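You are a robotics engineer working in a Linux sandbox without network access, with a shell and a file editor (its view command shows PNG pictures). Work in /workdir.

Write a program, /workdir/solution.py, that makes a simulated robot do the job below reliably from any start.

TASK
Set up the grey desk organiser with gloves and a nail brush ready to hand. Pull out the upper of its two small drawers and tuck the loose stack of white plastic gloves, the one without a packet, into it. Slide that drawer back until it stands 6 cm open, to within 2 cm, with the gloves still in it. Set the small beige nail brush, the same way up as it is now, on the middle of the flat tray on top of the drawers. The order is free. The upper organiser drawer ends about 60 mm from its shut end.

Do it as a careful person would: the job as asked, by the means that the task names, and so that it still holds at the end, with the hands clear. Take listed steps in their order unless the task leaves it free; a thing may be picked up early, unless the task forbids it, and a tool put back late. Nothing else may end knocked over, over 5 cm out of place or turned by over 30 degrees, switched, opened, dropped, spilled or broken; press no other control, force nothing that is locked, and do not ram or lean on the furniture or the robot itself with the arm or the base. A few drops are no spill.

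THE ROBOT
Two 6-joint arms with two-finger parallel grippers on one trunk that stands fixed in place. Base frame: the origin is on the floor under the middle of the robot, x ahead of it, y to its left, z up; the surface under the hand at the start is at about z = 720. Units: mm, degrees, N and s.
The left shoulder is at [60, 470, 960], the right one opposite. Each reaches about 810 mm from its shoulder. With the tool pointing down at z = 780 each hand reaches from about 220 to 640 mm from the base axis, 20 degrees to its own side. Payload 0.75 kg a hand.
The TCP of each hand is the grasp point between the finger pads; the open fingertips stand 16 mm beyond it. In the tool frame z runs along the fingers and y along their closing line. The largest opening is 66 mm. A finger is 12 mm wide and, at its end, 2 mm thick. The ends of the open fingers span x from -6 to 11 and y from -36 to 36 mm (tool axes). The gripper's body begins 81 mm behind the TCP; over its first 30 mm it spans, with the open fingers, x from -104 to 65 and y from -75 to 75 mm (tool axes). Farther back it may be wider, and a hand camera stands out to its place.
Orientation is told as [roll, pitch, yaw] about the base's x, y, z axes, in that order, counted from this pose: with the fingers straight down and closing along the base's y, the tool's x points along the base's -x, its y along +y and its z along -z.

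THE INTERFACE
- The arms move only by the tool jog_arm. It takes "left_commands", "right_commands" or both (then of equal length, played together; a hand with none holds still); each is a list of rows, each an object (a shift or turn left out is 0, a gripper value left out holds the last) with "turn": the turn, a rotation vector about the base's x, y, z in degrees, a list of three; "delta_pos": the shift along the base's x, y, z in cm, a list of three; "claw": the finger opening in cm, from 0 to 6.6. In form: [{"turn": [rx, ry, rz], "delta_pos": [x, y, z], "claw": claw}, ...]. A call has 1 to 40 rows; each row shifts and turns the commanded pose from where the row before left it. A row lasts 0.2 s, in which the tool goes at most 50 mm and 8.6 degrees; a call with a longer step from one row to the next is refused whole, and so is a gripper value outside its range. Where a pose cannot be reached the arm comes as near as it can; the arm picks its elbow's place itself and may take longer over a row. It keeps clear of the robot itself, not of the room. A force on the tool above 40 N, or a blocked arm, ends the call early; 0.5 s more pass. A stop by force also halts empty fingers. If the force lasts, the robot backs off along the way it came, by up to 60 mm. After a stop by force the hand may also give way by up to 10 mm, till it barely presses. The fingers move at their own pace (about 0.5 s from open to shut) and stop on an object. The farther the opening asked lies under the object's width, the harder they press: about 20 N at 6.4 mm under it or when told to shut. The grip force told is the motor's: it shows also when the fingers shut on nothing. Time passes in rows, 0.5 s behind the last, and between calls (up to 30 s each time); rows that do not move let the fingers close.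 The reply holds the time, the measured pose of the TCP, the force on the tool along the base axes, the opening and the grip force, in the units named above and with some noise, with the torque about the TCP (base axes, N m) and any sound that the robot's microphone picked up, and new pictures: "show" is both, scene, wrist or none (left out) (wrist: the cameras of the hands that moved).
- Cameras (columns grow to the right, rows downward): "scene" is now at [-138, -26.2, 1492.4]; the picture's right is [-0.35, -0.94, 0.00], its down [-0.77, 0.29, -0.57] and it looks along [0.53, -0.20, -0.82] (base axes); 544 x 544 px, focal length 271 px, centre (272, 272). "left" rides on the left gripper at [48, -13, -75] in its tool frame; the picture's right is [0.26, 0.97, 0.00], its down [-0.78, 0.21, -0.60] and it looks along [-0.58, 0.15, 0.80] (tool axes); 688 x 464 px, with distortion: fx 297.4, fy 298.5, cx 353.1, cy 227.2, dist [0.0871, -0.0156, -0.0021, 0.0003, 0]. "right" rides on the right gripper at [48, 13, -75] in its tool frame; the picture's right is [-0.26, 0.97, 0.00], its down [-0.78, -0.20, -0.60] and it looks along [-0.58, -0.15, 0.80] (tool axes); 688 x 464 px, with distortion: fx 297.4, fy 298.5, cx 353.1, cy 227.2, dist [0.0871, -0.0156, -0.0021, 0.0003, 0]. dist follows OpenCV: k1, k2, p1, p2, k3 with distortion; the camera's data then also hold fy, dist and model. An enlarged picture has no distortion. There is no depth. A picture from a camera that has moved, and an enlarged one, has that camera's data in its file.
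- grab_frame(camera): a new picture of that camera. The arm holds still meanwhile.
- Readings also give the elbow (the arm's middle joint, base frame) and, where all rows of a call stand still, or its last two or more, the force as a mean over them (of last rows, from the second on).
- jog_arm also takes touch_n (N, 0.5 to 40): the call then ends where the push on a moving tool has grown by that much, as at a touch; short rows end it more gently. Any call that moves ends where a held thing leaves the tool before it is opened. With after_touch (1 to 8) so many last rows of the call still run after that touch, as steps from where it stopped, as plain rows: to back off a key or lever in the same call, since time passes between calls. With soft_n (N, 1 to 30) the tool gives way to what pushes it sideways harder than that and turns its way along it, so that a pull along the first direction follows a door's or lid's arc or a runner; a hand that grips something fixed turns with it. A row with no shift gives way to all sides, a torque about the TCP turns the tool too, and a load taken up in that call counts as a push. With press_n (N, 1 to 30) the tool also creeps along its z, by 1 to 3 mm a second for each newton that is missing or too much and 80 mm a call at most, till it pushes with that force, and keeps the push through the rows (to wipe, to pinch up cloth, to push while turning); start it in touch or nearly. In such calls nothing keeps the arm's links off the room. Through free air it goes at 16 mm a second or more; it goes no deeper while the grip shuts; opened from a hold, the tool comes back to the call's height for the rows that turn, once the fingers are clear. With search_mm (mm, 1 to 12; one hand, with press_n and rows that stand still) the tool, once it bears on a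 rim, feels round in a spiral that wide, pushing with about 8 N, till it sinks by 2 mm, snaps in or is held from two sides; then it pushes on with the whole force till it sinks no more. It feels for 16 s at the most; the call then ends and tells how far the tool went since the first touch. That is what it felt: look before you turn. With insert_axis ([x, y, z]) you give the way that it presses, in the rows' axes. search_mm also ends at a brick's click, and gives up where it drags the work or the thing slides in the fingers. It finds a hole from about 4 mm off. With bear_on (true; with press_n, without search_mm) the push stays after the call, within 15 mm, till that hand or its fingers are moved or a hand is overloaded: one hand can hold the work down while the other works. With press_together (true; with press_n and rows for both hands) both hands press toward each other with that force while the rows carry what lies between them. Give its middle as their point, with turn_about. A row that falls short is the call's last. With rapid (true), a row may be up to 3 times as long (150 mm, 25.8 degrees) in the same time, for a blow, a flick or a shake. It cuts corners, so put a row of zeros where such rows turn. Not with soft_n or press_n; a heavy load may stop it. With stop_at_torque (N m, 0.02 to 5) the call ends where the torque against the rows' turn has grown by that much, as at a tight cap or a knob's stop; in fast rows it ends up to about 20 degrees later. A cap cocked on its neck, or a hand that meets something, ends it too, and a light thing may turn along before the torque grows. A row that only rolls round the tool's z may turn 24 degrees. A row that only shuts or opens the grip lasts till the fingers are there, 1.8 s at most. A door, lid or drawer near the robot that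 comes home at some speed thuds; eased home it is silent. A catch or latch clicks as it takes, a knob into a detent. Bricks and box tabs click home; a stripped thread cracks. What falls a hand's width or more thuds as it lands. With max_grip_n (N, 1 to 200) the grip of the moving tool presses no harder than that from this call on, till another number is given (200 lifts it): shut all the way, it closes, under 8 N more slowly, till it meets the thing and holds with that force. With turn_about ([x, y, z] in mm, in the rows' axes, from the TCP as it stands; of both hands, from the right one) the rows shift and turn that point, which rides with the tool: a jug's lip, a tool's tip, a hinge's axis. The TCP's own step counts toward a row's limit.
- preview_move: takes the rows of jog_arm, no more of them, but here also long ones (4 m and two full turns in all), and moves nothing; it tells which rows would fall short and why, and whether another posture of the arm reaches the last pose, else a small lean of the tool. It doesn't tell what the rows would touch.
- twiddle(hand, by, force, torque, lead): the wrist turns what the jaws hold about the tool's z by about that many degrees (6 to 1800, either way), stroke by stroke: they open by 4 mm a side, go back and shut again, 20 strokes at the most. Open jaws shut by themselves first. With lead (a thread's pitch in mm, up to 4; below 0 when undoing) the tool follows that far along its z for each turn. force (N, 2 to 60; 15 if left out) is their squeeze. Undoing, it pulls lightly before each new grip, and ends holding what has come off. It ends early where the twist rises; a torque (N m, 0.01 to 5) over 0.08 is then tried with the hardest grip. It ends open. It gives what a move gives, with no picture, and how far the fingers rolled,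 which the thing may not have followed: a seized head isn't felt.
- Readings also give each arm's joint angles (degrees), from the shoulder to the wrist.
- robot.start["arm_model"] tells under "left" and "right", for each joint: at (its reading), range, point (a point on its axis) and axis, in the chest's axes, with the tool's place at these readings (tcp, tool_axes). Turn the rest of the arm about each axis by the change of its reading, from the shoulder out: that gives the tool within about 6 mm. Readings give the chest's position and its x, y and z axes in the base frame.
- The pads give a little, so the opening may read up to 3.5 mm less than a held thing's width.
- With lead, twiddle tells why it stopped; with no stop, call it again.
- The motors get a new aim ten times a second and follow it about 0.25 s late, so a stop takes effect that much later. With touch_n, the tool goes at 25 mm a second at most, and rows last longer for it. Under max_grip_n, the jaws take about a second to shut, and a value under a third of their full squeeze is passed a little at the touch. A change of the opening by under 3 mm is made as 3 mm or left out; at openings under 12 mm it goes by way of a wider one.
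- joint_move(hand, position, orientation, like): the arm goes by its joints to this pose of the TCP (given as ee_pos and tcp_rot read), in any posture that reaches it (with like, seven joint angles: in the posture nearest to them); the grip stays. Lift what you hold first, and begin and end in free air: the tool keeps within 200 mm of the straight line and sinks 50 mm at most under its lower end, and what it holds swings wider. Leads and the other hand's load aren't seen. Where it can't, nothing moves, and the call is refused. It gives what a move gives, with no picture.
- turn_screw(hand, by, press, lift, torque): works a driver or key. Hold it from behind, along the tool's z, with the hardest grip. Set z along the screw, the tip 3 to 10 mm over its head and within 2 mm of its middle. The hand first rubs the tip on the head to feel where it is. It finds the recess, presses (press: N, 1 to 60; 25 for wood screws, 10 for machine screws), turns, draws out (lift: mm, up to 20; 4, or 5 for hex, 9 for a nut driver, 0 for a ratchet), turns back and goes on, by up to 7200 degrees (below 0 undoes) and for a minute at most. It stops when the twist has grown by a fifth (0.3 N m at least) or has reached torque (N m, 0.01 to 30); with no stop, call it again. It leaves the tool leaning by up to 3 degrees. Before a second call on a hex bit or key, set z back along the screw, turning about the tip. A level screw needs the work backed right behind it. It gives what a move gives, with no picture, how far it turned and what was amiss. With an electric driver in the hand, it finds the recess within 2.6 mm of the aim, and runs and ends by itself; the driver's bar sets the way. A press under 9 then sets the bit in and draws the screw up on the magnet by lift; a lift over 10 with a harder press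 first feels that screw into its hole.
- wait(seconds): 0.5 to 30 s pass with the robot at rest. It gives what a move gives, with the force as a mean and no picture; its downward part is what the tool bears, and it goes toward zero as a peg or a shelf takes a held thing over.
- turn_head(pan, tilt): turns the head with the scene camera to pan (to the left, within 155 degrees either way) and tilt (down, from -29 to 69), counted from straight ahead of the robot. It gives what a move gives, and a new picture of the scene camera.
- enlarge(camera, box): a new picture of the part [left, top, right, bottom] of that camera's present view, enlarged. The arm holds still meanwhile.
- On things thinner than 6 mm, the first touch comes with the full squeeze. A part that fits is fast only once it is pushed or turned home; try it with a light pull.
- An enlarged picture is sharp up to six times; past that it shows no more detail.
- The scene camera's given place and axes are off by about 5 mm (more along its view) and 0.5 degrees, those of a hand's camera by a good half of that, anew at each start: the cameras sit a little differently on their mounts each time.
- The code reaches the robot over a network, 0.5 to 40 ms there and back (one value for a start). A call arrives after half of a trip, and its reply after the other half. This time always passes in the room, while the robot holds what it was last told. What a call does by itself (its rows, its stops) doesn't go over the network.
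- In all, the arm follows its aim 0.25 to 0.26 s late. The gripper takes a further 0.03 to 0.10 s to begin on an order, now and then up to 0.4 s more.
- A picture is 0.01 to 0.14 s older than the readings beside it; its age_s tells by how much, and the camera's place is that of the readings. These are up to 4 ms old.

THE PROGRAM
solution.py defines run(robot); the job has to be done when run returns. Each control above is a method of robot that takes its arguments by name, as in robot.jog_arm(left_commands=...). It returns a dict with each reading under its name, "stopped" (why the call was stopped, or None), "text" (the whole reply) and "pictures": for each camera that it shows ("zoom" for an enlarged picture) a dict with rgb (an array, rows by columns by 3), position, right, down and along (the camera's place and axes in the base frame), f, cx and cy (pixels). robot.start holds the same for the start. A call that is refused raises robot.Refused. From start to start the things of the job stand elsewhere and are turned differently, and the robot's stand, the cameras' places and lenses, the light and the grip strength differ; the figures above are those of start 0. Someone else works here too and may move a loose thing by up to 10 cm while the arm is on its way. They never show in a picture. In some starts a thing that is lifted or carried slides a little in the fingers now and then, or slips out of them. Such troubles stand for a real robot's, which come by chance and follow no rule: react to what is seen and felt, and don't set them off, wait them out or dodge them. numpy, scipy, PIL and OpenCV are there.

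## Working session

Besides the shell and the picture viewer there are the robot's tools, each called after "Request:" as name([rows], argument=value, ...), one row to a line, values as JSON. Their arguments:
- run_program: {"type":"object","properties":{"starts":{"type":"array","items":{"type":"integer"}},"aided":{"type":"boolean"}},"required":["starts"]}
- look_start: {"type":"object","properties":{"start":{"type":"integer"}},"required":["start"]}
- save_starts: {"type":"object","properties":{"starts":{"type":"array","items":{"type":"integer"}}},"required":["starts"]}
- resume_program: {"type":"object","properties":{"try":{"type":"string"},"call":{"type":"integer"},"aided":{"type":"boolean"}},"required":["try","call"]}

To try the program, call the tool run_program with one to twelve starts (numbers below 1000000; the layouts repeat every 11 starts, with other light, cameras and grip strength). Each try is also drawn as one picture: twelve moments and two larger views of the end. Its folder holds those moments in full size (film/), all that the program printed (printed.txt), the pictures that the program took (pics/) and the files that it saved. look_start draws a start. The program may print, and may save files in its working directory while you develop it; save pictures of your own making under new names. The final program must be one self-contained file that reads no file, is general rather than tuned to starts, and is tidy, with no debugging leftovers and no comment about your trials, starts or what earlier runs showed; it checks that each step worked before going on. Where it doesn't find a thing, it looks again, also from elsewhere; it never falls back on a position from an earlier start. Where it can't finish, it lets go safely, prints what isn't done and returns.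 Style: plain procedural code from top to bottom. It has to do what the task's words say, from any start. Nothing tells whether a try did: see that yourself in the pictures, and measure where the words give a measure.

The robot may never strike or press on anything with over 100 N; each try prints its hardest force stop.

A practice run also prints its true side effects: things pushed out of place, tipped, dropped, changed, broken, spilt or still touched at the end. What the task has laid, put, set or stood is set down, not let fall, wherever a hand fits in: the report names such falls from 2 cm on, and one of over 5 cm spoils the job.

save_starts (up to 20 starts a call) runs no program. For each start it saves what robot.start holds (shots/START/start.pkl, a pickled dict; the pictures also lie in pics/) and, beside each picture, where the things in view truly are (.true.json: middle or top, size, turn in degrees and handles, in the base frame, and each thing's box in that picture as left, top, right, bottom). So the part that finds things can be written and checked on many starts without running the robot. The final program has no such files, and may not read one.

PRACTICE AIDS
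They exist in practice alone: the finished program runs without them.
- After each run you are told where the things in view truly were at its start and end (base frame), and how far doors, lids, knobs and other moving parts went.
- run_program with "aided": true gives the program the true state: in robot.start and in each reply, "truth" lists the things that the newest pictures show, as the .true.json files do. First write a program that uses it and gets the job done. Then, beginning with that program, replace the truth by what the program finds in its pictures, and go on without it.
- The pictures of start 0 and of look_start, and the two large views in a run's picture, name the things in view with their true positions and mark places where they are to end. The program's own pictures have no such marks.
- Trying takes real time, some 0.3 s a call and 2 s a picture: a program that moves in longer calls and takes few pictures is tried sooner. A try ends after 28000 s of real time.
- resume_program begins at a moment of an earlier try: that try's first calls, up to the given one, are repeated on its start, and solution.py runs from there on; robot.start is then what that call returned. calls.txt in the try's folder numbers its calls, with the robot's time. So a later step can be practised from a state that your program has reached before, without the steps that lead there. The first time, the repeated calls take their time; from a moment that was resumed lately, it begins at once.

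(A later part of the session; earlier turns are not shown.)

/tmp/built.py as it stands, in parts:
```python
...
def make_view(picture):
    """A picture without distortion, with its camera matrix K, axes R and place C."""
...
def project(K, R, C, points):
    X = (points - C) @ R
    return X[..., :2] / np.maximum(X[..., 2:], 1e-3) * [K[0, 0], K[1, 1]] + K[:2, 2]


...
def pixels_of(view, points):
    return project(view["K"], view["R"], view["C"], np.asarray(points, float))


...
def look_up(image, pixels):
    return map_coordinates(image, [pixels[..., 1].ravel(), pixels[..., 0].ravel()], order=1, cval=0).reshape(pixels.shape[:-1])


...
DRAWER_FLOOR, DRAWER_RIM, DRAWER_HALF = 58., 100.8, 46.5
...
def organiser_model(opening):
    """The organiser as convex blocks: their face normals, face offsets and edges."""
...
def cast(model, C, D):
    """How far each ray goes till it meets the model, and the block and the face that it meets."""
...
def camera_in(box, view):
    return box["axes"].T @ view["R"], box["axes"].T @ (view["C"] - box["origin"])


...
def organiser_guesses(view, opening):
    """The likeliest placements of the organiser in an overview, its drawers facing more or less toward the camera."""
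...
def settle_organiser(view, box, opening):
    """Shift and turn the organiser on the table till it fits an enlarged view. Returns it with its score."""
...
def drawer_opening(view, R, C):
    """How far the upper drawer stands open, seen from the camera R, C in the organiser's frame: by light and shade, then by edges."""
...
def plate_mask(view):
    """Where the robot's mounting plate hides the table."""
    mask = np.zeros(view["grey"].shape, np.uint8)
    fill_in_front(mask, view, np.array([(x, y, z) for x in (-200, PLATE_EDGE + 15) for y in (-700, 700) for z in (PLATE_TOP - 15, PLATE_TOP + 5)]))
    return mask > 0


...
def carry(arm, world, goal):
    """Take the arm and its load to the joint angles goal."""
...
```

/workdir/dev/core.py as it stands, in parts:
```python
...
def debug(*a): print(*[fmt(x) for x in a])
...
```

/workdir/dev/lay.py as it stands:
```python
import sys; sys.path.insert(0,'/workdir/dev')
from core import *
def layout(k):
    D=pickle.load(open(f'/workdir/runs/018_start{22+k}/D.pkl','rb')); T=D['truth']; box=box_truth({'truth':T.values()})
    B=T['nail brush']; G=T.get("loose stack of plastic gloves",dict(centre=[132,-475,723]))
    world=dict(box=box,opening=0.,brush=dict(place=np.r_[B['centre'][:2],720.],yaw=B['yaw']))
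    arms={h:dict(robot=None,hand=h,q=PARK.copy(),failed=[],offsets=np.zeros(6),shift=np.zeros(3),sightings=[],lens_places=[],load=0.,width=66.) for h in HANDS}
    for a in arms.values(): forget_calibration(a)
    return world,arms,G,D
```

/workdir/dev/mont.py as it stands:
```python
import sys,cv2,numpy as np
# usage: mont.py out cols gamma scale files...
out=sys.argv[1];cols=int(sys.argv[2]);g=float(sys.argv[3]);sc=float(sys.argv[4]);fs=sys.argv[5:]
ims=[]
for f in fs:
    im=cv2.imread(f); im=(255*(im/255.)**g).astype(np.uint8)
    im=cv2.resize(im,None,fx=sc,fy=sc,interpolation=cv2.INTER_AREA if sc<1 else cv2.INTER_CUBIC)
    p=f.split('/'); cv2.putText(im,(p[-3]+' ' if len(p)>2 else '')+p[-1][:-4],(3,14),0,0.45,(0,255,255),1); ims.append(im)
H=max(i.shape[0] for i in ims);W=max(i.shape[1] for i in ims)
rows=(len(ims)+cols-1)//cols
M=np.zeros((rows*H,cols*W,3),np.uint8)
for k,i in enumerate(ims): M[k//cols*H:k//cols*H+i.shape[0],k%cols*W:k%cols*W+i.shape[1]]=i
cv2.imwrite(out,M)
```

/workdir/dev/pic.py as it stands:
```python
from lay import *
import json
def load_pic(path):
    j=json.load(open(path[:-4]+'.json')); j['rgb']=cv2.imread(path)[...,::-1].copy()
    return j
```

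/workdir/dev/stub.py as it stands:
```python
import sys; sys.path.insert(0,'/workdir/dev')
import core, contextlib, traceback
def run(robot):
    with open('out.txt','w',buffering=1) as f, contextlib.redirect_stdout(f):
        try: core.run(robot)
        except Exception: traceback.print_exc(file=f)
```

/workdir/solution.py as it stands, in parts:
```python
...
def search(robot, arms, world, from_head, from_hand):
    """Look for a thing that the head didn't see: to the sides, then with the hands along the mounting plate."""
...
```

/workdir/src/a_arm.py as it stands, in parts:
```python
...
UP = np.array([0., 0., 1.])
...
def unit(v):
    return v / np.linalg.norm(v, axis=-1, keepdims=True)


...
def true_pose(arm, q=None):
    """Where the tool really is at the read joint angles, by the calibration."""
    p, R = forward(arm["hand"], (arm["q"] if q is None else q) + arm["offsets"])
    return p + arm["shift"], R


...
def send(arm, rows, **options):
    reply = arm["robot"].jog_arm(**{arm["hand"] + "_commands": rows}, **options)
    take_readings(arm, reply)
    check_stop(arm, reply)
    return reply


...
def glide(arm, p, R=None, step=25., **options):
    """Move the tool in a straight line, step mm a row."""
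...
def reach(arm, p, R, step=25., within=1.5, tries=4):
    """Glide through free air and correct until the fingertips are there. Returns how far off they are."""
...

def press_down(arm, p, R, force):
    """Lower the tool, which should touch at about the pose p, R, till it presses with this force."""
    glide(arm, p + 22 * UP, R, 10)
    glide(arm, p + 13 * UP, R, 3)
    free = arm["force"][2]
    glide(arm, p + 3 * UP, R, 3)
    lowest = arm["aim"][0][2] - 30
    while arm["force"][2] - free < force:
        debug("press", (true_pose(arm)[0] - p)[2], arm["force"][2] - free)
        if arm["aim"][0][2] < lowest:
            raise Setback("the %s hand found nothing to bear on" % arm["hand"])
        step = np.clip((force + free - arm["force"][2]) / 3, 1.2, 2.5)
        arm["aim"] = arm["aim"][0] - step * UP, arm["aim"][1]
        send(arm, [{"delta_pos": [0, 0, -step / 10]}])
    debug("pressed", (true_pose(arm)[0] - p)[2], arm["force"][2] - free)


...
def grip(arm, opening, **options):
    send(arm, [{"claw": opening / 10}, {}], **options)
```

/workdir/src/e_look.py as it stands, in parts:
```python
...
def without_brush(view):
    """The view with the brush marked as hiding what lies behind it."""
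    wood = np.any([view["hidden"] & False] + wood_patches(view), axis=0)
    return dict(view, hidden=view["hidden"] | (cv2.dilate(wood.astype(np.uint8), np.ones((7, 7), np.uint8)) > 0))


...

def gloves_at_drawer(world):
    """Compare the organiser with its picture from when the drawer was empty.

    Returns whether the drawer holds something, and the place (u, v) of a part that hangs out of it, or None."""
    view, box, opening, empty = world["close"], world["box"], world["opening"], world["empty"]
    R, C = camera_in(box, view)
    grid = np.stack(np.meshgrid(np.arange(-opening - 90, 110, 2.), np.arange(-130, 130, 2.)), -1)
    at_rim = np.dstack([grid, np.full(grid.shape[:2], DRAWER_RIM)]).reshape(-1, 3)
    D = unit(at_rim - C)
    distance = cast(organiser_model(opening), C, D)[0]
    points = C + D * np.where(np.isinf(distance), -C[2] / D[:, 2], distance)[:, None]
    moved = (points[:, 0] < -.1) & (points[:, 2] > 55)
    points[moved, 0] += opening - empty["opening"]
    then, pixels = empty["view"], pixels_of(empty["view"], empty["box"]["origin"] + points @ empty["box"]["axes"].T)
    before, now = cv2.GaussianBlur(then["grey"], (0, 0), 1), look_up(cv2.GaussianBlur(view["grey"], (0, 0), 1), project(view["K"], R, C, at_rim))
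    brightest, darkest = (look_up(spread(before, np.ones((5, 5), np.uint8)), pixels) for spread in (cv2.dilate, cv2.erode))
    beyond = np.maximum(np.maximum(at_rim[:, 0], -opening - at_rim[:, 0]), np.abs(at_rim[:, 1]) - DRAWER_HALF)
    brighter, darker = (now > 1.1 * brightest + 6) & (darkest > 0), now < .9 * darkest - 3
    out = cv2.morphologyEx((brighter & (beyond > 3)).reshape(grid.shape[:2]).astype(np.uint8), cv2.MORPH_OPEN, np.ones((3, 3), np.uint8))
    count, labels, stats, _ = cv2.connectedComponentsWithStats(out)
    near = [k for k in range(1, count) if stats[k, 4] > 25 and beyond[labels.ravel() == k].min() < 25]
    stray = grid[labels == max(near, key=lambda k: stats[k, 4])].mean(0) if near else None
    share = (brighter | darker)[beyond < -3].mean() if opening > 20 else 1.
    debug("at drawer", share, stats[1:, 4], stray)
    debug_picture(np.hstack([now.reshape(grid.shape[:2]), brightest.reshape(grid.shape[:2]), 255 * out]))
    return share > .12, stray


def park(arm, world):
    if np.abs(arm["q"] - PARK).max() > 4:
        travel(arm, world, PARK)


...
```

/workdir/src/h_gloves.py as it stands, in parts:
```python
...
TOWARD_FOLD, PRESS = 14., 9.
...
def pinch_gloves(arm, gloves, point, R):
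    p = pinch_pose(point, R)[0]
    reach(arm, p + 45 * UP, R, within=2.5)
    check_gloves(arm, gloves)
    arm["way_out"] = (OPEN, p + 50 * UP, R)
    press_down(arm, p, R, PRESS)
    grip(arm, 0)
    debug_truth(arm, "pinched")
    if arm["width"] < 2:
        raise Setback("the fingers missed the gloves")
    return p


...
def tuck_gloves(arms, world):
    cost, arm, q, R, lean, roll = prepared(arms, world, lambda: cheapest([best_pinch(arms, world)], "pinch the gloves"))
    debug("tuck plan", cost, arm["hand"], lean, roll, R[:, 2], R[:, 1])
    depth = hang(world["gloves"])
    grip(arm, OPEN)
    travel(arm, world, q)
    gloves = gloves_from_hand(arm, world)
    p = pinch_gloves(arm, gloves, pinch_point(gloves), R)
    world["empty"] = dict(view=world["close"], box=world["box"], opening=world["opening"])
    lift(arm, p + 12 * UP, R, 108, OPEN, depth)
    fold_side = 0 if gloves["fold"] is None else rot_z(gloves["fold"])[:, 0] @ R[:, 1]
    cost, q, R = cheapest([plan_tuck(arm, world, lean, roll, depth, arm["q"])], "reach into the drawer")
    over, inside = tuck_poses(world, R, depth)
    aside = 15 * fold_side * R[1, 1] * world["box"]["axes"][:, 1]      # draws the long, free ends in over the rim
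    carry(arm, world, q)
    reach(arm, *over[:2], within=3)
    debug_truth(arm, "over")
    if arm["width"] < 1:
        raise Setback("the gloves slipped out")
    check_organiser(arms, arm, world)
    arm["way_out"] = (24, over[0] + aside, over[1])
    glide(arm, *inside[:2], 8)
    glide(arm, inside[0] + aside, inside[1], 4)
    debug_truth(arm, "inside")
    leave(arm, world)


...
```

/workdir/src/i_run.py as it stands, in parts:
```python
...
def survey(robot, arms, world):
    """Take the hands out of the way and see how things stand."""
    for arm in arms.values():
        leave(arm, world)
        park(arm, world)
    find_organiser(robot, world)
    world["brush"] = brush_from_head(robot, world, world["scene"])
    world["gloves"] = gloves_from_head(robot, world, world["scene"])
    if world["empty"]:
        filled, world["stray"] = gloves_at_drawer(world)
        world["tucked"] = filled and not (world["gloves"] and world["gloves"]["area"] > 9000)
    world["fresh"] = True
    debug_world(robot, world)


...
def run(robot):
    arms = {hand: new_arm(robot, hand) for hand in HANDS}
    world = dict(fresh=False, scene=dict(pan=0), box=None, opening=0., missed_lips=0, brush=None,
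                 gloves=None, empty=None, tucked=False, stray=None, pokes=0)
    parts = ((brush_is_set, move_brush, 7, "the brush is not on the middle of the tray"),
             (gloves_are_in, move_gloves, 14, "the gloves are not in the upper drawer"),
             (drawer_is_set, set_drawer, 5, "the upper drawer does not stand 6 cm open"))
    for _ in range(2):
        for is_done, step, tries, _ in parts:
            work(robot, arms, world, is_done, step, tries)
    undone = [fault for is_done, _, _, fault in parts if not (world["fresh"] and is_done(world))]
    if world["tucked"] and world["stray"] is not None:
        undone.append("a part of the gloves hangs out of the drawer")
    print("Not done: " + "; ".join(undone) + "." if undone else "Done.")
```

View /tmp/m.png

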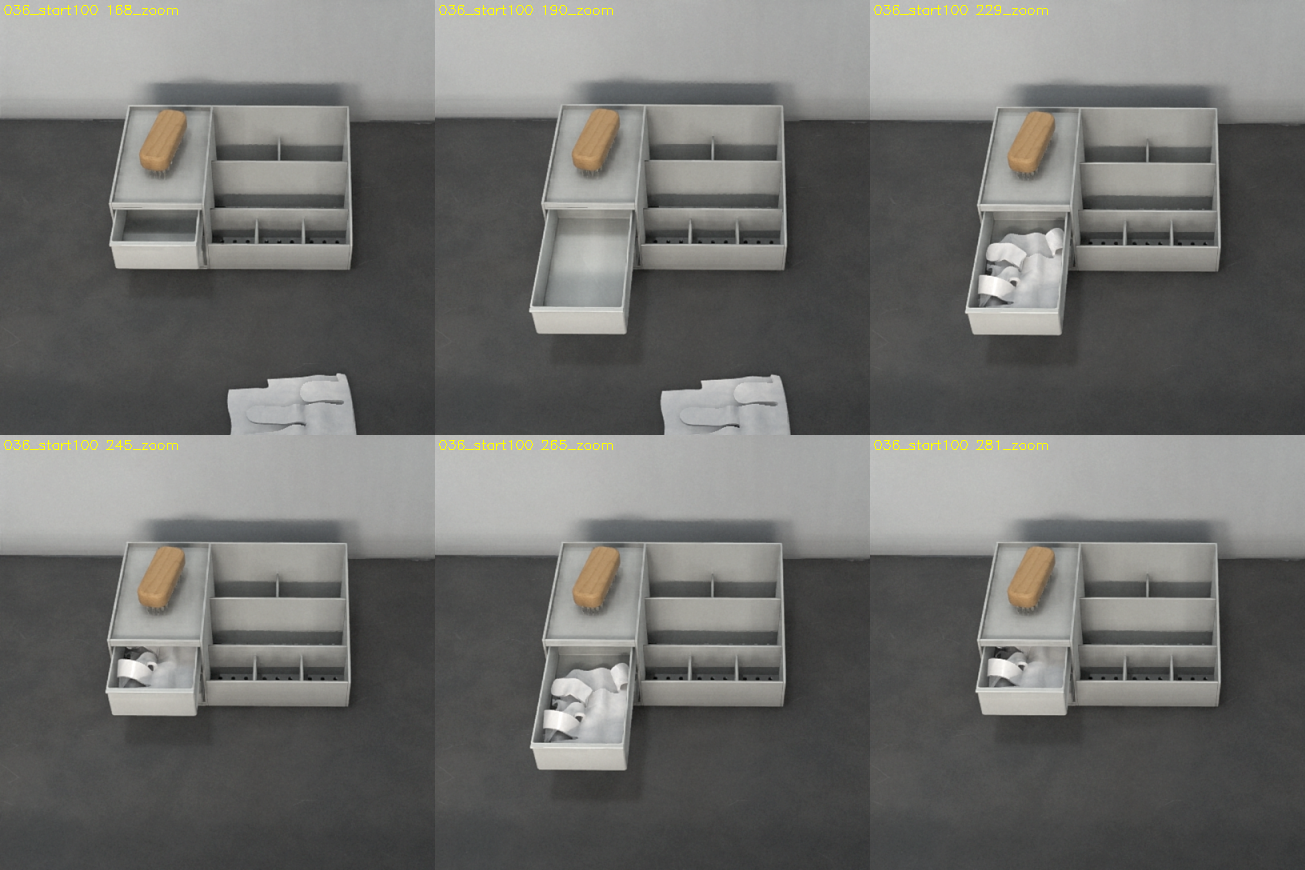

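```bash
cd /workdir; python - <<'E'
def sub(p,a,b,n=1):
    s=open(p).read(); assert s.count(a)>=1,(p,a); open(p,'w').write(s.replace(a,b) if n==0 else s.replace(a,b,n))
sub('src/a_arm.py','''def press_down(arm, p, R, force):
    """Lower the tool, which should touch at about the pose p, R, till it presses with this force."""''','''def nudge(arm, height):
    arm["aim"] = arm["aim"][0] + height * UP, arm["aim"][1]
    send(arm, [{"delta_pos": [0, 0, height / 10]}])


def press_down(arm, p, R, force):
    """Lower the tool, which should touch at about the pose p, R, till it presses with this force. Returns the reading for no press."""''')
sub('src/a_arm.py','''        step = np.clip((force + free - arm["force"][2]) / 3, 1.2, 2.5)
        arm["aim"] = arm["aim"][0] - step * UP, arm["aim"][1]
        send(arm, [{"delta_pos": [0, 0, -step / 10]}])
    debug("pressed", (true_pose(arm)[0] - p)[2], arm["force"][2] - free)
''','''        nudge(arm, -np.clip((force + free - arm["force"][2]) / 3, 1.2, 2.5))
    debug("pressed", (true_pose(arm)[0] - p)[2], arm["force"][2] - free)
    return free
''')
sub('src/h_gloves.py','''    press_down(arm, p, R, PRESS)
    grip(arm, 0)
''','''    free = press_down(arm, p, R, PRESS)
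    for opening in (50, 34, 18, 0):      # the folds that rise under the fingertips push the hand up
        if arm["force"][2] - free > PRESS + 4:
            nudge(arm, min((arm["force"][2] - free - PRESS) / 4, 3))
        grip(arm, opening)
        debug("closing", arm["width"], arm["force"][2] - free, (true_pose(arm)[0] - p)[2])
''')
sub('src/h_gloves.py','''    aside = 15 * fold_side * R[1, 1] * world["box"]["axes"][:, 1]      # draws the long, free ends in over the rim
    carry(arm, world, q)
    reach(arm, *over[:2], within=3)
''','''    aside = -8 * fold_side * R[1, 1] * world["box"]["axes"][:, 1]      # makes room for the fold, which stands out stiffly
    carry(arm, world, q)
    reach(arm, over[0] + aside, over[1], within=3)
''')
sub('src/h_gloves.py','''    arm["way_out"] = (24, over[0] + aside, over[1])
    glide(arm, *inside[:2], 8)
    glide(arm, inside[0] + aside, inside[1], 4)
''','''    arm["way_out"] = (24, over[0] + 2 * aside, over[1])
    glide(arm, inside[0] + aside, inside[1], 8)
    glide(arm, inside[0] + 2 * aside, inside[1], 4)
''')
sub('src/h_gloves.py','''    world["empty"] = dict(view=world["close"], box=world["box"], opening=world["opening"])
''','''    world["lifted"] = True
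''')
s=open('src/e_look.py').read()
a=s.index('def gloves_at_drawer'); b=s.index('def park(')
s=s[:a]+'''def changes_since(earlier, world, grid):
    """Where, over a grid (u, v) at the height of the drawer's rim, the organiser looks brighter and darker than at an earlier survey."""
    view, then, box = world["close"], earlier["close"], earlier["box"]
    R, C = camera_in(world["box"], view)
    at_rim = np.c_[grid.reshape(-1, 2), np.full(grid.size // 2, DRAWER_RIM)]
    D = unit(at_rim - C)
    distance = cast(organiser_model(world["opening"]), C, D)[0]
    points = C + D * np.where(np.isinf(distance), -C[2] / D[:, 2], distance)[:, None]
    points[(points[:, 0] < -.1) & (points[:, 2] > 55), 0] += world["opening"] - earlier["opening"]
    now = look_up(cv2.GaussianBlur(view["grey"], (0, 0), 1), project(view["K"], R, C, at_rim))
    before, pixels = cv2.GaussianBlur(then["grey"], (0, 0), 1), pixels_of(then, box["origin"] + points @ box["axes"].T)
    brightest, darkest = (look_up(spread(before, np.ones((5, 5), np.uint8)), pixels) for spread in (cv2.dilate, cv2.erode))
    return np.reshape([(now > 1.1 * brightest + 6) & (darkest > 0), now < .9 * darkest - 3], (2, *grid.shape[:2]))


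def gloves_at_drawer(world):
    """Compare the organiser with its pictures from when the drawer was empty.

    Returns whether the drawer holds something, and the place (u, v) of a part that hangs out of it, or None."""
    opening, widest = world["opening"], max(world["empty"], key=lambda earlier: earlier["opening"])
    grid = np.stack(np.meshgrid(np.arange(-opening - 90, 110, 2.), np.arange(-130, 130, 2.)), -1)
    beyond = np.maximum(np.maximum(grid[..., 0], -opening - grid[..., 0]), np.abs(grid[..., 1]) - DRAWER_HALF)
    brighter, darker = changes_since(widest, world, grid)
    share = (brighter | darker)[beyond < -3].mean() if opening > 20 else 1.
    alike = min(world["empty"], key=lambda earlier: abs(earlier["opening"] - opening))
    out = brighter & changes_since(alike, world, grid)[0] & (beyond > 3)
    count, labels, stats, _ = cv2.connectedComponentsWithStats(cv2.morphologyEx(out.astype(np.uint8), cv2.MORPH_OPEN, np.ones((3, 3), np.uint8)))
    near = [k for k in range(1, count) if stats[k, 4] > 25 and beyond[labels == k].min() < 45]
    stray = grid[labels == max(near, key=lambda k: stats[k, 4])].mean(0) if near else None
    debug("at drawer", share, stats[1:, 4], stray)
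    return share > .12, stray


'''+s[b:]
open('src/e_look.py','w').write(s)
sub('src/i_run.py','''    if world["empty"]:
''','''    if world["lifted"]:
''')
sub('src/i_run.py','''    world["fresh"] = True
''','''    else:
        world["empty"].append({key: world[key] for key in ("close", "box", "opening")})
    world["fresh"] = True
''')
sub('src/i_run.py','empty=None, tucked','empty=[], lifted=False, tucked')
E
cat > dev/t8.py <<'E'
"""replay gloves_at_drawer on the surveys of runs"""
from pic import *
import sys,glob,core
core.debug=lambda *a: OUT.append(' '.join(fmt(x) for x in a[1:]))
for d in sys.argv[1:]:
    zooms=sorted(glob.glob(d+'/pics/*_zoom.png')); S=[]; box=None; op=0.; OUT=[]
    for sc in sorted(glob.glob(d+'/pics/*_scene.png'))[1:]:
        z=[z for z in zooms if z>sc]
        if not z or int(z[0].split('/')[-1][:3])!=int(sc.split('/')[-1][:3])+1: continue
        v=make_view(load_pic(z[0])); v['hidden']=plate_mask(v); c=without_brush(v)
        if box is None:
            s=make_view(load_pic(sc)); s['hidden']=plate_mask(s); g=organiser_guesses(s,0.)[0]
        else: g=box
        b,score=settle_organiser(c,g,op)
        if score<.45: continue
        box=b; op=drawer_opening(c,*camera_in(box,v)); S.append(dict(close=v,box=box,opening=op))
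    first=[i for i,s in enumerate(S) if s['opening']>130][0]
    for s in S[first+1:]:
        gloves_at_drawer(dict(s,empty=S[:first+1])); OUT[-1]='%d: '%s['opening']+OUT[-1]
    print(d[5:],' | '.join(OUT))
E
cd dev; python t8.py ../runs/036_start10[0-4] ../runs/035_start64 ../runs/033_start57
```

```text
ns/036_start100 143: 0.60 [] None | 63: 0.68 [] None | 143: 0.58 [] None | 63: 0.64 [] None
ns/036_start101 146: 0.71 [] None | 60: 0.67 [] None
ns/036_start102 145: 0.74 [] None | 60: 0.66 [] None
ns/036_start103 139: 0.54 [] None | 57: 0.71 [] None
ns/036_start104 137: 0.68 [] None | 56: 0.75 [] None
ns/035_start64 144: 0.73 [] None | 61: 0.78 [119] [43.1,37.5]
ns/033_start57 145: 0.59 [] None
```

```bash
cd /workdir; cp dev/stub.py solution.py; cat > dev/res.py <<'E'
"""res.py dir... : the notable lines of each run (aided) """
import sys,re
for d in sys.argv[1:]:
    L=open(d+'/out.txt').read().splitlines(); tops=[]; F=[]
    for i,l in enumerate(L):
        if l.startswith('WORLD') and l.endswith('True'):
            m=re.search(r'loose\(\[.*?\] (\d+)',L[i+1]); tops.append(m and m.group(1))
        if l.startswith('closing'): F.append(round(float(l.split()[2])))
    print('==',d.split('/')[-1],L[-1][:100],'tops',*tops,'closing F',*F)
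    for l in L:
        if l.startswith('Setback') or 'Error' in l: print('   ',l[:110])
E
```

```text
(no output)
```

Request:
run_program(starts=[116,117,118,119,120,121,122,123,124,125,126,127], aided=true)

```text
start 116: the program ran to its end; ended at 888 s after 694 calls; force stops 0; side effects: none; picture: runs/037_start116/film.png
truly, at the start (base frame, mm): upper organiser drawer middle [578.0, -525.0, 789.0], slid to 0.0 (shut 0.0, open 145.0); nail brush middle [426.0, -303.0, 737.0], turned 138.0 degrees; top tray of the organiser top [582.0, -528.0, 826.0], turned -135.0 degrees; desk organiser middle [520.0, -590.0, 776.0], turned -135.0 degrees
truly, at the end (base frame, mm): upper organiser drawer middle [531.0, -479.0, 789.0], slid to 66.5 (shut 0.0, open 145.0); loose stack of plastic gloves middle [132.0, -475.0, 723.0], its own corners [[139.0, -388.0, 722.0], [43.0, -479.0, 723.0], [149.0, -571.0, 723.0], [227.0, -465.0, 722.0]], 100% lying open; upper drawer top [531.0, -480.0, 778.0], turned -135.0 degrees; nail brush middle [578.0, -528.0, 843.0], turned 135.0 degrees; top tray of the organiser top [581.0, -530.0, 826.0], turned -135.0 degrees
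truly, parts that move: upper organiser drawer slides from 0 (shut) to 145 (open) mm: 0 at the start, 0 to 66.5 on the way, 66.5 at the end; lower organiser drawer slides from 0 (shut) to 145 (open) mm: 0 at the start, 0 to 0 on the way, 0 at the end

start 117: the program ran to its end; ended at 314 s after 236 calls; force stops 0; side effects: none; picture: runs/037_start117/film.png
truly, at the start (base frame, mm): upper organiser drawer middle [651.0, 138.0, 789.0], slid to 0.0 (shut 0.0, open 145.0); loose stack of plastic gloves middle [329.0, -143.0, 723.0], its own corners [[272.0, -76.0, 722.0], [270.0, -209.0, 723.0], [409.0, -199.0, 723.0], [389.0, -68.0, 722.0]], 100% lying open; nail brush middle [581.0, 253.0, 737.0], turned 22.0 degrees; top tray of the organiser top [656.0, 138.0, 826.0], turned -90.0 degrees
truly, at the end (base frame, mm): upper organiser drawer middle [588.0, 138.0, 789.0], slid to 65.8 (shut 0.0, open 145.0); loose stack of plastic gloves middle [567.0, 148.0, 792.0], its own corners [[530.0, 157.0, 782.0], [508.0, 101.0, 784.0], [644.0, 113.0, 782.0], [630.0, 179.0, 782.0]], 74% lying open; upper drawer top [589.0, 138.0, 778.0], turned -90.0 degrees; nail brush middle [659.0, 139.0, 843.0], turned 4.0 degrees; top tray of the organiser top [659.0, 137.0, 826.0], turned -90.0 degrees
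truly, parts that move: upper organiser drawer slides from 0 (shut) to 145 (open) mm: 0 at the start, 0 to 143.3 on the way, 65.8 at the end; lower organiser drawer slides from 0 (shut) to 145 (open) mm: 0 at the start, 0 to 0 on the way, 0 at the end

start 118: the program ran to its end; ended at 238 s after 168 calls; force stops 0; side effects: none; picture: runs/037_start118/film.png
truly, at the start (base frame, mm): upper organiser drawer middle [545.0, -139.0, 789.0], slid to 0.0 (shut 0.0, open 145.0); loose stack of plastic gloves middle [279.0, -343.0, 723.0], its own corners [[222.0, -276.0, 722.0], [220.0, -409.0, 723.0], [359.0, -399.0, 723.0], [339.0, -268.0, 722.0]], 100% lying open; nail brush middle [275.0, -73.0, 737.0], turned -4.0 degrees; top tray of the organiser top [550.0, -139.0, 826.0], turned -90.0 degrees; desk organiser middle [550.0, -227.0, 776.0], turned -90.0 degrees; lower organiser drawer middle [545.0, -139.0, 739.0], slid to 0.0 (shut 0.0, open 145.0)
truly, at the end (base frame, mm): upper organiser drawer middle [489.0, -139.0, 789.0], slid to 58.8 (shut 0.0, open 145.0); loose stack of plastic gloves middle [480.0, -145.0, 790.0], its own corners [[542.0, -100.0, 782.0], [528.0, -110.0, 785.0], [407.0, -156.0, 782.0], [426.0, -96.0, 790.0]], 77% lying open; upper drawer top [490.0, -139.0, 778.0], turned -90.0 degrees; nail brush middle [555.0, -140.0, 843.0], turned -167.0 degrees; top tray of the organiser top [553.0, -139.0, 826.0], turned -90.0 degrees
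truly, parts that move: upper organiser drawer slides from 0 (shut) to 145 (open) mm: 0 at the start, 0 to 140.4 on the way, 58.8 at the end; lower organiser drawer slides from 0 (shut) to 145 (open) mm: 0 at the start, 0 to 0.5 on the way, 0.5 at the end

start 119: the program ran to its end; ended at 249 s after 187 calls; force stops 0; side effects: none; picture: runs/037_start119/film.png
truly, at the start (base frame, mm): upper organiser drawer middle [545.0, 44.0, 789.0], slid to 0.0 (shut 0.0, open 145.0); loose stack of plastic gloves middle [279.0, -293.0, 723.0], its own corners [[222.0, -226.0, 722.0], [220.0, -359.0, 723.0], [359.0, -349.0, 723.0], [339.0, -218.0, 722.0]], 100% lying open; nail brush middle [269.0, 247.0, 737.0], turned 175.0 degrees; top tray of the organiser top [550.0, 44.0, 826.0], turned -90.0 degrees; desk organiser middle [550.0, -44.0, 776.0], turned -90.0 degrees; lower organiser drawer middle [545.0, 44.0, 739.0], slid to 0.0 (shut 0.0, open 145.0); packet of large gloves middle [461.0, 392.0, 723.0], its own corners [[347.0, 300.0, 721.0], [463.0, 305.0, 720.0], [463.0, 480.0, 720.0], [349.0, 484.0, 726.0]], 75% lying open
truly, at the end (base frame, mm): upper organiser drawer middle [481.0, 38.0, 789.0], slid to 63.2 (shut 0.0, open 145.0); loose stack of plastic gloves middle [473.0, 37.0, 790.0], its own corners [[527.0, 84.0, 786.0], [531.0, 62.0, 786.0], [398.0, 66.0, 786.0], [417.0, 54.0, 782.0]], 72% lying open; upper drawer top [482.0, 38.0, 778.0], turned -88.0 degrees; nail brush middle [549.0, 41.0, 843.0], turned -10.0 degrees; top tray of the organiser top [549.0, 41.0, 826.0], turned -88.0 degrees
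truly, parts that move: upper organiser drawer slides from 0 (shut) to 145 (open) mm: 0 at the start, 0 to 145 on the way, 63.2 at the end; lower organiser drawer slides from 0 (shut) to 145 (open) mm: 0 at the start, 0 to 0.6 on the way, 0.6 at the end

start 120: the program ran to its end; ended at 233 s after 181 calls; force stops 0; side effects: none; picture: runs/037_start120/film.png
truly, at the start (base frame, mm): upper organiser drawer middle [545.0, -17.0, 789.0], slid to 0.0 (shut 0.0, open 145.0); loose stack of plastic gloves middle [279.0, -343.0, 723.0], its own corners [[222.0, -276.0, 722.0], [219.0, -409.0, 723.0], [359.0, -399.0, 723.0], [339.0, -268.0, 722.0]], 100% lying open; nail brush middle [240.0, 20.0, 737.0], turned 154.0 degrees; top tray of the organiser top [550.0, -17.0, 826.0], turned -90.0 degrees; lower organiser drawer middle [545.0, -17.0, 739.0], slid to 0.0 (shut 0.0, open 145.0); desk organiser middle [550.0, -105.0, 776.0], turned -90.0 degrees; packet of large gloves middle [461.0, 342.0, 723.0], its own corners [[348.0, 249.0, 721.0], [463.0, 255.0, 720.0], [463.0, 430.0, 720.0], [349.0, 434.0, 726.0]], 75% lying open
truly, at the end (base frame, mm): upper organiser drawer middle [487.0, -19.0, 789.0], slid to 59.8 (shut 0.0, open 145.0); loose stack of plastic gloves middle [477.0, -23.0, 790.0], its own corners [[525.0, 26.0, 783.0], [517.0, 24.0, 793.0], [403.0, -22.0, 800.0], [409.0, 14.0, 782.0]], 77% lying open; upper drawer top [488.0, -19.0, 778.0], turned -89.0 degrees; nail brush middle [553.0, -14.0, 843.0], turned 24.0 degrees; top tray of the organiser top [551.0, -18.0, 826.0], turned -89.0 degrees
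truly, parts that move: upper organiser drawer slides from 0 (shut) to 145 (open) mm: 0 at the start, 0 to 141.4 on the way, 59.8 at the end; lower organiser drawer slides from 0 (shut) to 145 (open) mm: 0 at the start, 0 to 0 on the way, 0 at the end

start 121: the program ran to its end; ended at 323 s after 221 calls; force stops 0; side effects: none; picture: runs/037_start121/film.png
truly, at the start (base frame, mm): upper organiser drawer middle [545.0, -163.0, 789.0], slid to 0.0 (shut 0.0, open 145.0); loose stack of plastic gloves middle [279.0, -293.0, 723.0], its own corners [[222.0, -226.0, 722.0], [219.0, -359.0, 723.0], [359.0, -349.0, 723.0], [339.0, -218.0, 722.0]], 100% lying open; upper drawer top [546.0, -163.0, 778.0], turned -90.0 degrees; nail brush middle [415.0, 83.0, 737.0], turned 172.0 degrees; top tray of the organiser top [550.0, -163.0, 826.0], turned -90.0 degrees; desk organiser middle [550.0, -251.0, 776.0], turned -90.0 degrees; pen middle [538.0, -615.0, 725.0], turned -84.0 degrees; glue stick middle [650.0, -572.0, 768.0], turned -70.0 degrees; pen middle [568.0, -610.0, 725.0], turned -94.0 degrees; marker pen middle [603.0, -620.0, 729.0], turned -87.0 degrees; lower organiser drawer middle [545.0, -163.0, 739.0], slid to 0.0 (shut 0.0, open 145.0)
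truly, at the end (base frame, mm): upper organiser drawer middle [482.0, -164.0, 789.0], slid to 62.0 (shut 0.0, open 145.0); loose stack of plastic gloves middle [461.0, -157.0, 789.0], its own corners [[409.0, -208.0, 782.0], [400.0, -184.0, 787.0], [536.0, -181.0, 785.0], [525.0, -208.0, 782.0]], 82% lying open; upper drawer top [483.0, -164.0, 778.0], turned -90.0 degrees; nail brush middle [555.0, -163.0, 843.0], turned 2.0 degrees; top tray of the organiser top [549.0, -163.0, 826.0], turned -90.0 degrees
truly, parts that move: upper organiser drawer slides from 0 (shut) to 145 (open) mm: 0 at the start, 0 to 145 on the way, 62 at the end; lower organiser drawer slides from 0 (shut) to 145 (open) mm: 0 at the start, 0 to 0 on the way, 0 at the end

start 122: the program ran to its end; ended at 313 s after 243 calls; force stops 0; side effects: none; picture: runs/037_start122/film.png
truly, at the start (base frame, mm): upper organiser drawer middle [642.0, 138.0, 789.0], slid to 0.0 (shut 0.0, open 145.0); loose stack of plastic gloves middle [329.0, -143.0, 723.0], its own corners [[272.0, -76.0, 722.0], [270.0, -209.0, 723.0], [409.0, -199.0, 723.0], [389.0, -68.0, 722.0]], 100% lying open; nail brush middle [365.0, 195.0, 737.0], turned -160.0 degrees; top tray of the organiser top [647.0, 138.0, 826.0], turned -90.0 degrees; lower organiser drawer middle [642.0, 138.0, 739.0], slid to 0.0 (shut 0.0, open 145.0)
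truly, at the end (base frame, mm): upper organiser drawer middle [578.0, 138.0, 789.0], slid to 65.4 (shut 0.0, open 145.0); loose stack of plastic gloves middle [559.0, 149.0, 791.0], its own corners [[518.0, 173.0, 781.0], [515.0, 94.0, 782.0], [642.0, 130.0, 782.0], [617.0, 170.0, 782.0]], 74% lying open; upper drawer top [579.0, 138.0, 778.0], turned -90.0 degrees; nail brush middle [648.0, 138.0, 843.0], turned -12.0 degrees; top tray of the organiser top [648.0, 138.0, 826.0], turned -90.0 degrees
truly, parts that move: upper organiser drawer slides from 0 (shut) to 145 (open) mm: 0 at the start, 0 to 143.6 on the way, 65.4 at the end; lower organiser drawer slides from 0 (shut) to 145 (open) mm: 0 at the start, 0 to 0.5 on the way, 0.5 at the end

start 123: the program ran to its end; ended at 247 s after 187 calls; force stops 0; side effects: none; picture: runs/037_start123/film.png
truly, at the start (base frame, mm): upper organiser drawer middle [595.0, -122.0, 789.0], slid to 0.0 (shut 0.0, open 145.0); loose stack of plastic gloves middle [329.0, -293.0, 723.0], its own corners [[272.0, -226.0, 722.0], [269.0, -359.0, 723.0], [409.0, -349.0, 723.0], [389.0, -218.0, 722.0]], 100% lying open; nail brush middle [327.0, -42.0, 737.0], turned 59.0 degrees; top tray of the organiser top [600.0, -122.0, 826.0], turned -90.0 degrees
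truly, at the end (base frame, mm): upper organiser drawer middle [533.0, -122.0, 789.0], slid to 62.6 (shut 0.0, open 145.0); loose stack of plastic gloves middle [515.0, -112.0, 791.0], its own corners [[471.0, -137.0, 782.0], [451.0, -150.0, 783.0], [587.0, -148.0, 782.0], [586.0, -116.0, 782.0]], 66% lying open; upper drawer top [534.0, -122.0, 778.0], turned -90.0 degrees; nail brush middle [600.0, -119.0, 843.0], turned 0.0 degrees; top tray of the organiser top [600.0, -122.0, 826.0], turned -90.0 degrees
truly, parts that move: upper organiser drawer slides from 0 (shut) to 145 (open) mm: 0 at the start, 0 to 145 on the way, 62.6 at the end; lower organiser drawer slides from 0 (shut) to 145 (open) mm: 0 at the start, 0 to 0 on the way, 0 at the end

start 124: the program ran to its end; ended at 266 s after 203 calls; force stops 0; side effects: none; picture: runs/037_start124/film.png
truly, at the start (base frame, mm): upper organiser drawer middle [545.0, -15.0, 789.0], slid to 0.0 (shut 0.0, open 145.0); loose stack of plastic gloves middle [279.0, -393.0, 723.0], its own corners [[222.0, -326.0, 722.0], [219.0, -459.0, 723.0], [359.0, -449.0, 723.0], [339.0, -318.0, 722.0]], 100% lying open; nail brush middle [245.0, 206.0, 737.0], turned -19.0 degrees; top tray of the organiser top [550.0, -15.0, 826.0], turned -90.0 degrees; lower organiser drawer middle [545.0, -15.0, 739.0], slid to 0.0 (shut 0.0, open 145.0); packet of large gloves middle [461.0, 292.0, 723.0], its own corners [[348.0, 199.0, 721.0], [463.0, 205.0, 720.0], [463.0, 380.0, 720.0], [349.0, 384.0, 726.0]], 75% lying open; desk organiser middle [550.0, -103.0, 776.0], turned -90.0 degrees
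truly, at the end (base frame, mm): upper organiser drawer middle [486.0, -15.0, 789.0], slid to 59.8 (shut 0.0, open 145.0); loose stack of plastic gloves middle [481.0, -21.0, 791.0], its own corners [[535.0, 19.0, 782.0], [528.0, 12.0, 787.0], [414.0, -40.0, 782.0], [421.0, 23.0, 782.0]], 76% lying open; upper drawer top [487.0, -15.0, 778.0], turned -90.0 degrees; nail brush middle [555.0, -18.0, 843.0], turned 155.0 degrees; top tray of the organiser top [550.0, -15.0, 826.0], turned -90.0 degrees
truly, parts that move: upper organiser drawer slides from 0 (shut) to 145 (open) mm: 0 at the start, 0 to 144.8 on the way, 59.8 at the end; lower organiser drawer slides from 0 (shut) to 145 (open) mm: 0 at the start, 0 to 0.1 on the way, 0.1 at the end

start 125: the program ran to its end; ended at 218 s after 168 calls; force stops 0; side effects: none; picture: runs/037_start125/film.png
truly, at the start (base frame, mm): upper organiser drawer middle [545.0, -211.0, 789.0], slid to 0.0 (shut 0.0, open 145.0); loose stack of plastic gloves middle [279.0, -393.0, 723.0], its own corners [[222.0, -326.0, 722.0], [220.0, -459.0, 723.0], [359.0, -449.0, 723.0], [339.0, -318.0, 722.0]], 100% lying open; nail brush middle [474.0, -49.0, 737.0], turned 95.0 degrees; top tray of the organiser top [550.0, -211.0, 826.0], turned -90.0 degrees; desk organiser middle [550.0, -299.0, 776.0], turned -90.0 degrees; packet of large gloves middle [461.0, 292.0, 723.0], its own corners [[347.0, 200.0, 721.0], [463.0, 205.0, 720.0], [463.0, 380.0, 720.0], [349.0, 384.0, 726.0]], 75% lying open; lower organiser drawer middle [545.0, -211.0, 739.0], slid to 0.0 (shut 0.0, open 145.0)
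truly, at the end (base frame, mm): upper organiser drawer middle [484.0, -211.0, 789.0], slid to 60.3 (shut 0.0, open 145.0); loose stack of plastic gloves middle [474.0, -217.0, 790.0], its own corners [[527.0, -172.0, 787.0], [525.0, -188.0, 788.0], [401.0, -213.0, 807.0], [429.0, -226.0, 781.0]], 73% lying open; upper drawer top [485.0, -211.0, 778.0], turned -90.0 degrees; nail brush middle [552.0, -210.0, 843.0], turned 0.0 degrees; top tray of the organiser top [550.0, -211.0, 826.0], turned -90.0 degrees
truly, parts that move: upper organiser drawer slides from 0 (shut) to 145 (open) mm: 0 at the start, 0 to 141 on the way, 60.3 at the end; lower organiser drawer slides from 0 (shut) to 145 (open) mm: 0 at the start, 0 to 0 on the way, 0 at the end

start 126: the program ran to its end; ended at 225 s after 169 calls; force stops 0; side effects: none; picture: runs/037_start126/film.png
truly, at the start (base frame, mm): upper organiser drawer middle [595.0, -189.0, 789.0], slid to 0.0 (shut 0.0, open 145.0); loose stack of plastic gloves middle [329.0, -393.0, 723.0], its own corners [[272.0, -326.0, 722.0], [269.0, -459.0, 723.0], [409.0, -449.0, 723.0], [389.0, -318.0, 722.0]], 100% lying open; nail brush middle [456.0, 75.0, 737.0], turned -81.0 degrees; top tray of the organiser top [600.0, -189.0, 826.0], turned -90.0 degrees; lower organiser drawer middle [595.0, -189.0, 739.0], slid to 0.0 (shut 0.0, open 145.0); packet of large gloves middle [511.0, 292.0, 723.0], its own corners [[398.0, 199.0, 721.0], [513.0, 205.0, 720.0], [513.0, 380.0, 720.0], [399.0, 384.0, 726.0]], 75% lying open; desk organiser middle [600.0, -277.0, 776.0], turned -90.0 degrees
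truly, at the end (base frame, mm): upper organiser drawer middle [537.0, -189.0, 789.0], slid to 58.2 (shut 0.0, open 145.0); loose stack of plastic gloves middle [526.0, -192.0, 790.0], its own corners [[554.0, -195.0, 781.0], [578.0, -163.0, 790.0], [458.0, -198.0, 782.0], [458.0, -159.0, 782.0]], 74% lying open; upper drawer top [538.0, -189.0, 778.0], turned -90.0 degrees; nail brush middle [603.0, -187.0, 843.0], turned -178.0 degrees; top tray of the organiser top [600.0, -189.0, 826.0], turned -90.0 degrees
truly, parts that move: upper organiser drawer slides from 0 (shut) to 145 (open) mm: 0 at the start, 0 to 145 on the way, 58.2 at the end; lower organiser drawer slides from 0 (shut) to 145 (open) mm: 0 at the start, 0 to 0 on the way, 0 at the end

start 127: the program ran to its end; ended at 907 s after 656 calls; force stops 0; side effects: none; picture: runs/037_start127/film.png
truly, at the start (base frame, mm): upper organiser drawer middle [578.0, -525.0, 789.0], slid to 0.0 (shut 0.0, open 145.0); loose stack of plastic gloves middle [132.0, -475.0, 723.0], its own corners [[139.0, -388.0, 722.0], [43.0, -479.0, 723.0], [149.0, -571.0, 723.0], [227.0, -465.0, 722.0]], 100% lying open; nail brush middle [426.0, -303.0, 737.0], turned 138.0 degrees; top tray of the organiser top [582.0, -528.0, 826.0], turned -135.0 degrees; glue stick middle [197.0, -935.0, 768.0], turned -115.0 degrees; pen middle [112.0, -904.0, 725.0], turned -139.0 degrees; pen middle [87.0, -886.0, 725.0], turned -129.0 degrees; marker pen middle [129.0, -936.0, 729.0], turned -132.0 degrees; lid middle [223.0, -1064.0, 810.0], turned -175.0 degrees; eraser middle [141.0, -983.0, 726.0], turned -143.0 degrees; antiseptic tube middle [173.0, -1029.0, 776.0], turned -165.0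 degrees; pill bottle middle [223.0, -1064.0, 768.0], turned -175.0 degrees
truly, at the end (base frame, mm): upper organiser drawer middle [532.0, -481.0, 789.0], slid to 63.6 (shut 0.0, open 145.0); loose stack of plastic gloves middle [132.0, -475.0, 723.0], its own corners [[139.0, -388.0, 722.0], [43.0, -479.0, 723.0], [149.0, -571.0, 723.0], [227.0, -465.0, 722.0]], 100% lying open; upper drawer top [533.0, -482.0, 778.0], turned -135.0 degrees; nail brush middle [580.0, -527.0, 843.0], turned 136.0 degrees; top tray of the organiser top [581.0, -529.0, 826.0], turned -135.0 degrees
truly, parts that move: upper organiser drawer slides from 0 (shut) to 145 (open) mm: 0 at the start, 0 to 63.6 on the way, 63.6 at the end; lower organiser drawer slides from 0 (shut) to 145 (open) mm: 0 at the start, 0 to 0.2 on the way, 0.2 at the end
```

```bash
cd /workdir; python dev/res.py runs/037_*
```

```text
== 037_start116 Not done: the gloves are not in the upper drawer. tops closing F
    Setback: the left hand's views of the organiser don't agree
    Setback: the left hand's views of the organiser don't agree
    Setback: the left hand's views of the organiser don't agree
    Setback: the left hand's views of the organiser don't agree
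    Setback: the left hand's views of the organiser don't agree
    Setback: the left hand's views of the organiser don't agree
    Setback: the left hand's views of the organiser don't agree
    Setback: the left hand's views of the organiser don't agree
    Setback: the left hand's views of the organiser don't agree
    Setback: the left hand's views of the organiser don't agree
    Setback: the left hand's views of the organiser don't agree
    Setback: the left hand's views of the organiser don't agree
    Setback: the left hand's views of the organiser don't agree
    Setback: the left hand's views of the organiser don't agree
    Setback: the left hand's views of the organiser don't agree
    Setback: the left hand's views of the organiser don't agree
    Setback: the left hand's views of the organiser don't agree
    Setback: the left hand's views of the organiser don't agree
    Setback: the left hand's views of the organiser don't agree
    Setback: the left hand's views of the organiser don't agree
    Setback: the left hand's views of the organiser don't agree
    Setback: the left hand's views of the organiser don't agree
    Setback: the left hand's views of the organiser don't agree
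    Setback: the left hand's views of the organiser don't agree
    Setback: the left hand's views of the organiser don't agree
    Setback: the left hand's views of the organiser don't agree
    Setback: the left hand's views of the organiser don't agree
    Setback: the left hand's views of the organiser don't agree
== 037_start117 Done. tops 817 817 closing F 7 7 6 7 8 8 6 7
== 037_start118 Done. tops 813 813 closing F 11 8 8 7
== 037_start119 Done. tops 815 815 closing F 11 12 11 12
== 037_start120 Done. tops 815 815 closing F 11 13 12 12
== 037_start121 Done. tops 813 813 closing F 10 9 10 11
== 037_start122 Done. tops 817 816 closing F 7 7 7 8 8 7 6 5
== 037_start123 Done. tops 813 813 closing F 10 8 7 6
== 037_start124 Done. tops 814 814 closing F 14 10 7 10
== 037_start125 Done. tops 811 811 closing F 9 9 9 6
== 037_start126 Done. tops 810 810 closing F 9 9 7 9
== 037_start127 Not done: the gloves are not in the upper drawer. tops closing F
    Setback: the left hand's views of the organiser don't agree
    Setback: the left hand's views of the organiser don't agree
    Setback: the left hand's views of the organiser don't agree
    Setback: the left hand's views of the organiser don't agree
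    Setback: the left hand's views of the organiser don't agree
    Setback: the left hand's views of the organiser don't agree
    Setback: the left hand's views of the organiser don't agree
    Setback: the left hand's views of the organiser don't agree
    Setback: the left hand's views of the organiser don't agree
    Setback: the left hand's views of the organiser don't agree
    Setback: the left hand's views of the organiser don't agree
    Setback: the left hand's views of the organiser don't agree
    Setback: the left hand's views of the organiser don't agree
    Setback: the left hand's views of the organiser don't agree
    Setback: the left hand's views of the organiser don't agree
    Setback: the left hand's views of the organiser don't agree
    Setback: the left hand's views of the organiser don't agree
    Setback: the left hand's views of the organiser don't agree
    Setback: the left hand's views of the organiser don't agree
    Setback: the left hand's views of the organiser don't agree
    Setback: the left hand's views of the organiser don't agree
    Setback: the left hand's views of the organiser don't agree
    Setback: the left hand's views of the organiser don't agree
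    Setback: the left hand's views of the organiser don't agree
    Setback: the left hand's views of the organiser don't agree
    Setback: the left hand's views of the organiser don't agree
    Setback: the left hand's views of the organiser don't agree
    Setback: the left hand's views of the organiser don't agree
```

```bash
cd /workdir; for s in 116 127; do d=runs/037_start$s; grep -v "^calibrated\|^press\|^    T" $d/out.txt | cut -c1-150 | sed -n 14,30p; ls $d/pics | grep png | sed -n 18,34p | tr '\n' ' '; echo; done; ls runs/034_start61/pics | grep png | sed -n 18,34p | tr '\n' ' '
```

```text
level way 16
organiser share 56 0.99
organiser share 251 1.01
in hand [4.6,-17.2,-36.2,-1.1] 0.64
down tip [585.1,-518.,840.5] w 35.10 F [-0.3,1.7,9.6] q [-6.,38.,73.,-0.,67.,-141.]
WORLD [520.9,-452.1,720.] -45.18 op 2.00 brush ([87.6,-2.3,106.] 137.55 0.91) gloves None False
    t 83.5 upper(0.00) nail ([579,-527,843] 135.00 0)
Setback: the left hand's views of the organiser don't agree
WORLD [520.2,-451.5,720.] -45.02 op 1.00 brush ([88.7,-3.4,106.] 135.66 0.91) gloves None False
    t 110.3 upper(0.00) nail ([579,-527,843] 135.00 0) loose([132,-475,723] 726.00 [139,-388,722,43,-479,723,149,-571,723,227,-465,722])
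Setback: the left hand's views of the organiser don't agree
WORLD [520.8,-451.9,720.] -45.18 op 2.00 brush ([87.4,-1.8,106.] 135.61 0.91) gloves None False
    t 137.5 upper(0.00) nail ([579,-527,843] 135.00 0) loose([132,-475,723] 726.00 [139,-388,722,43,-479,723,149,-571,723,227,-465,722])
Setback: the left hand's views of the organiser don't agree
WORLD [520.4,-451.7,720.] -45.06 op 1.00 brush ([88.6,-3.8,106.] 135.08 0.90) gloves None False
    t 164.2 upper(0.00) nail ([579,-527,843] 135.00 0) loose([132,-475,723] 726.00 [139,-388,722,43,-479,723,149,-571,723,227,-465,722])
Setback: the left hand's views of the organiser don't agree
059_right.png 066_right.png 072_scene.png 073_zoom.png 074_zoom.png 076_scene.png 077_scene.png 078_scene.png 082_right.png 090_right.png 096_scene.png 097_zoom.png 098_zoom.png 100_scene.png 101_scene.png 102_scene.png 106_right.png 
organiser share 59 0.97
organiser share 242 0.99
in hand [-1.5,0.4,0.2,-0.5] 0.98
down tip [589.6,-520.2,836.3] w 35.00 F [1.7,1.,10.] q [-6.,38.,73.,-0.,66.,-140.]
WORLD [522.7,-455.3,720.] -44.51 op 2.00 brush ([87.2,-0.6,106.] 135.65 0.92) gloves None False
    t 82.2 upper(0.00) nail ([581,-525,843] 135.00 0)
Setback: the left hand's views of the organiser don't agree
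WORLD [522.5,-455.1,720.] -44.51 op 2.00 brush ([87.7,0.1,106.] 137.22 0.92) gloves None False
    t 109.3 upper(0.00) nail ([581,-525,843] 135.00 0)
Setback: the left hand's views of the organiser don't agree
WORLD [522.6,-455.,720.] -44.49 op 2.00 brush ([86.9,0.8,106.] 135.66 0.92) gloves None False
    t 136.6 upper(0.00) nail ([581,-525,843] 135.00 0)
Setback: the left hand's views of the organiser don't agree
WORLD [522.7,-455.4,720.] -44.58 op 2.00 brush ([86.6,1.3,106.] 135.67 0.92) gloves None False
    t 163.8 upper(0.00) nail ([581,-525,843] 135.00 0)
Setback: the left hand's views of the organiser don't agree
WORLD [522.8,-455.3,720.] -44.54 op 2.00 brush ([86.8,1.,106.] 135.67 0.92) gloves None False
068_right.png 074_scene.png 075_zoom.png 076_zoom.png 078_scene.png 079_scene.png 080_scene.png 084_right.png 089_right.png 095_scene.png 096_zoom.png 097_zoom.png 099_scene.png 100_scene.png 101_scene.png 105_right.png 110_right.png 
063_right.png 069_scene.png 070_zoom.png 071_zoom.png 073_scene.png 074_scene.png 075_scene.png 079_right.png 086_right.png 091_right.png 104_scene.png 105_zoom.png 106_zoom.png 108_scene.png 109_scene.png 110_scene.png 114_right.png 
```

```bash
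cd /workdir; python dev/mont.py /tmp/m.png 2 0.7 0.75 runs/037_start116/pics/082_right.png runs/037_start116/pics/090_right.png runs/037_start127/pics/084_right.png runs/034_start61/pics/079_right.png runs/037_start116/pics/059_right.png runs/037_start116/pics/078_scene.png
```

```text
(no output)
```

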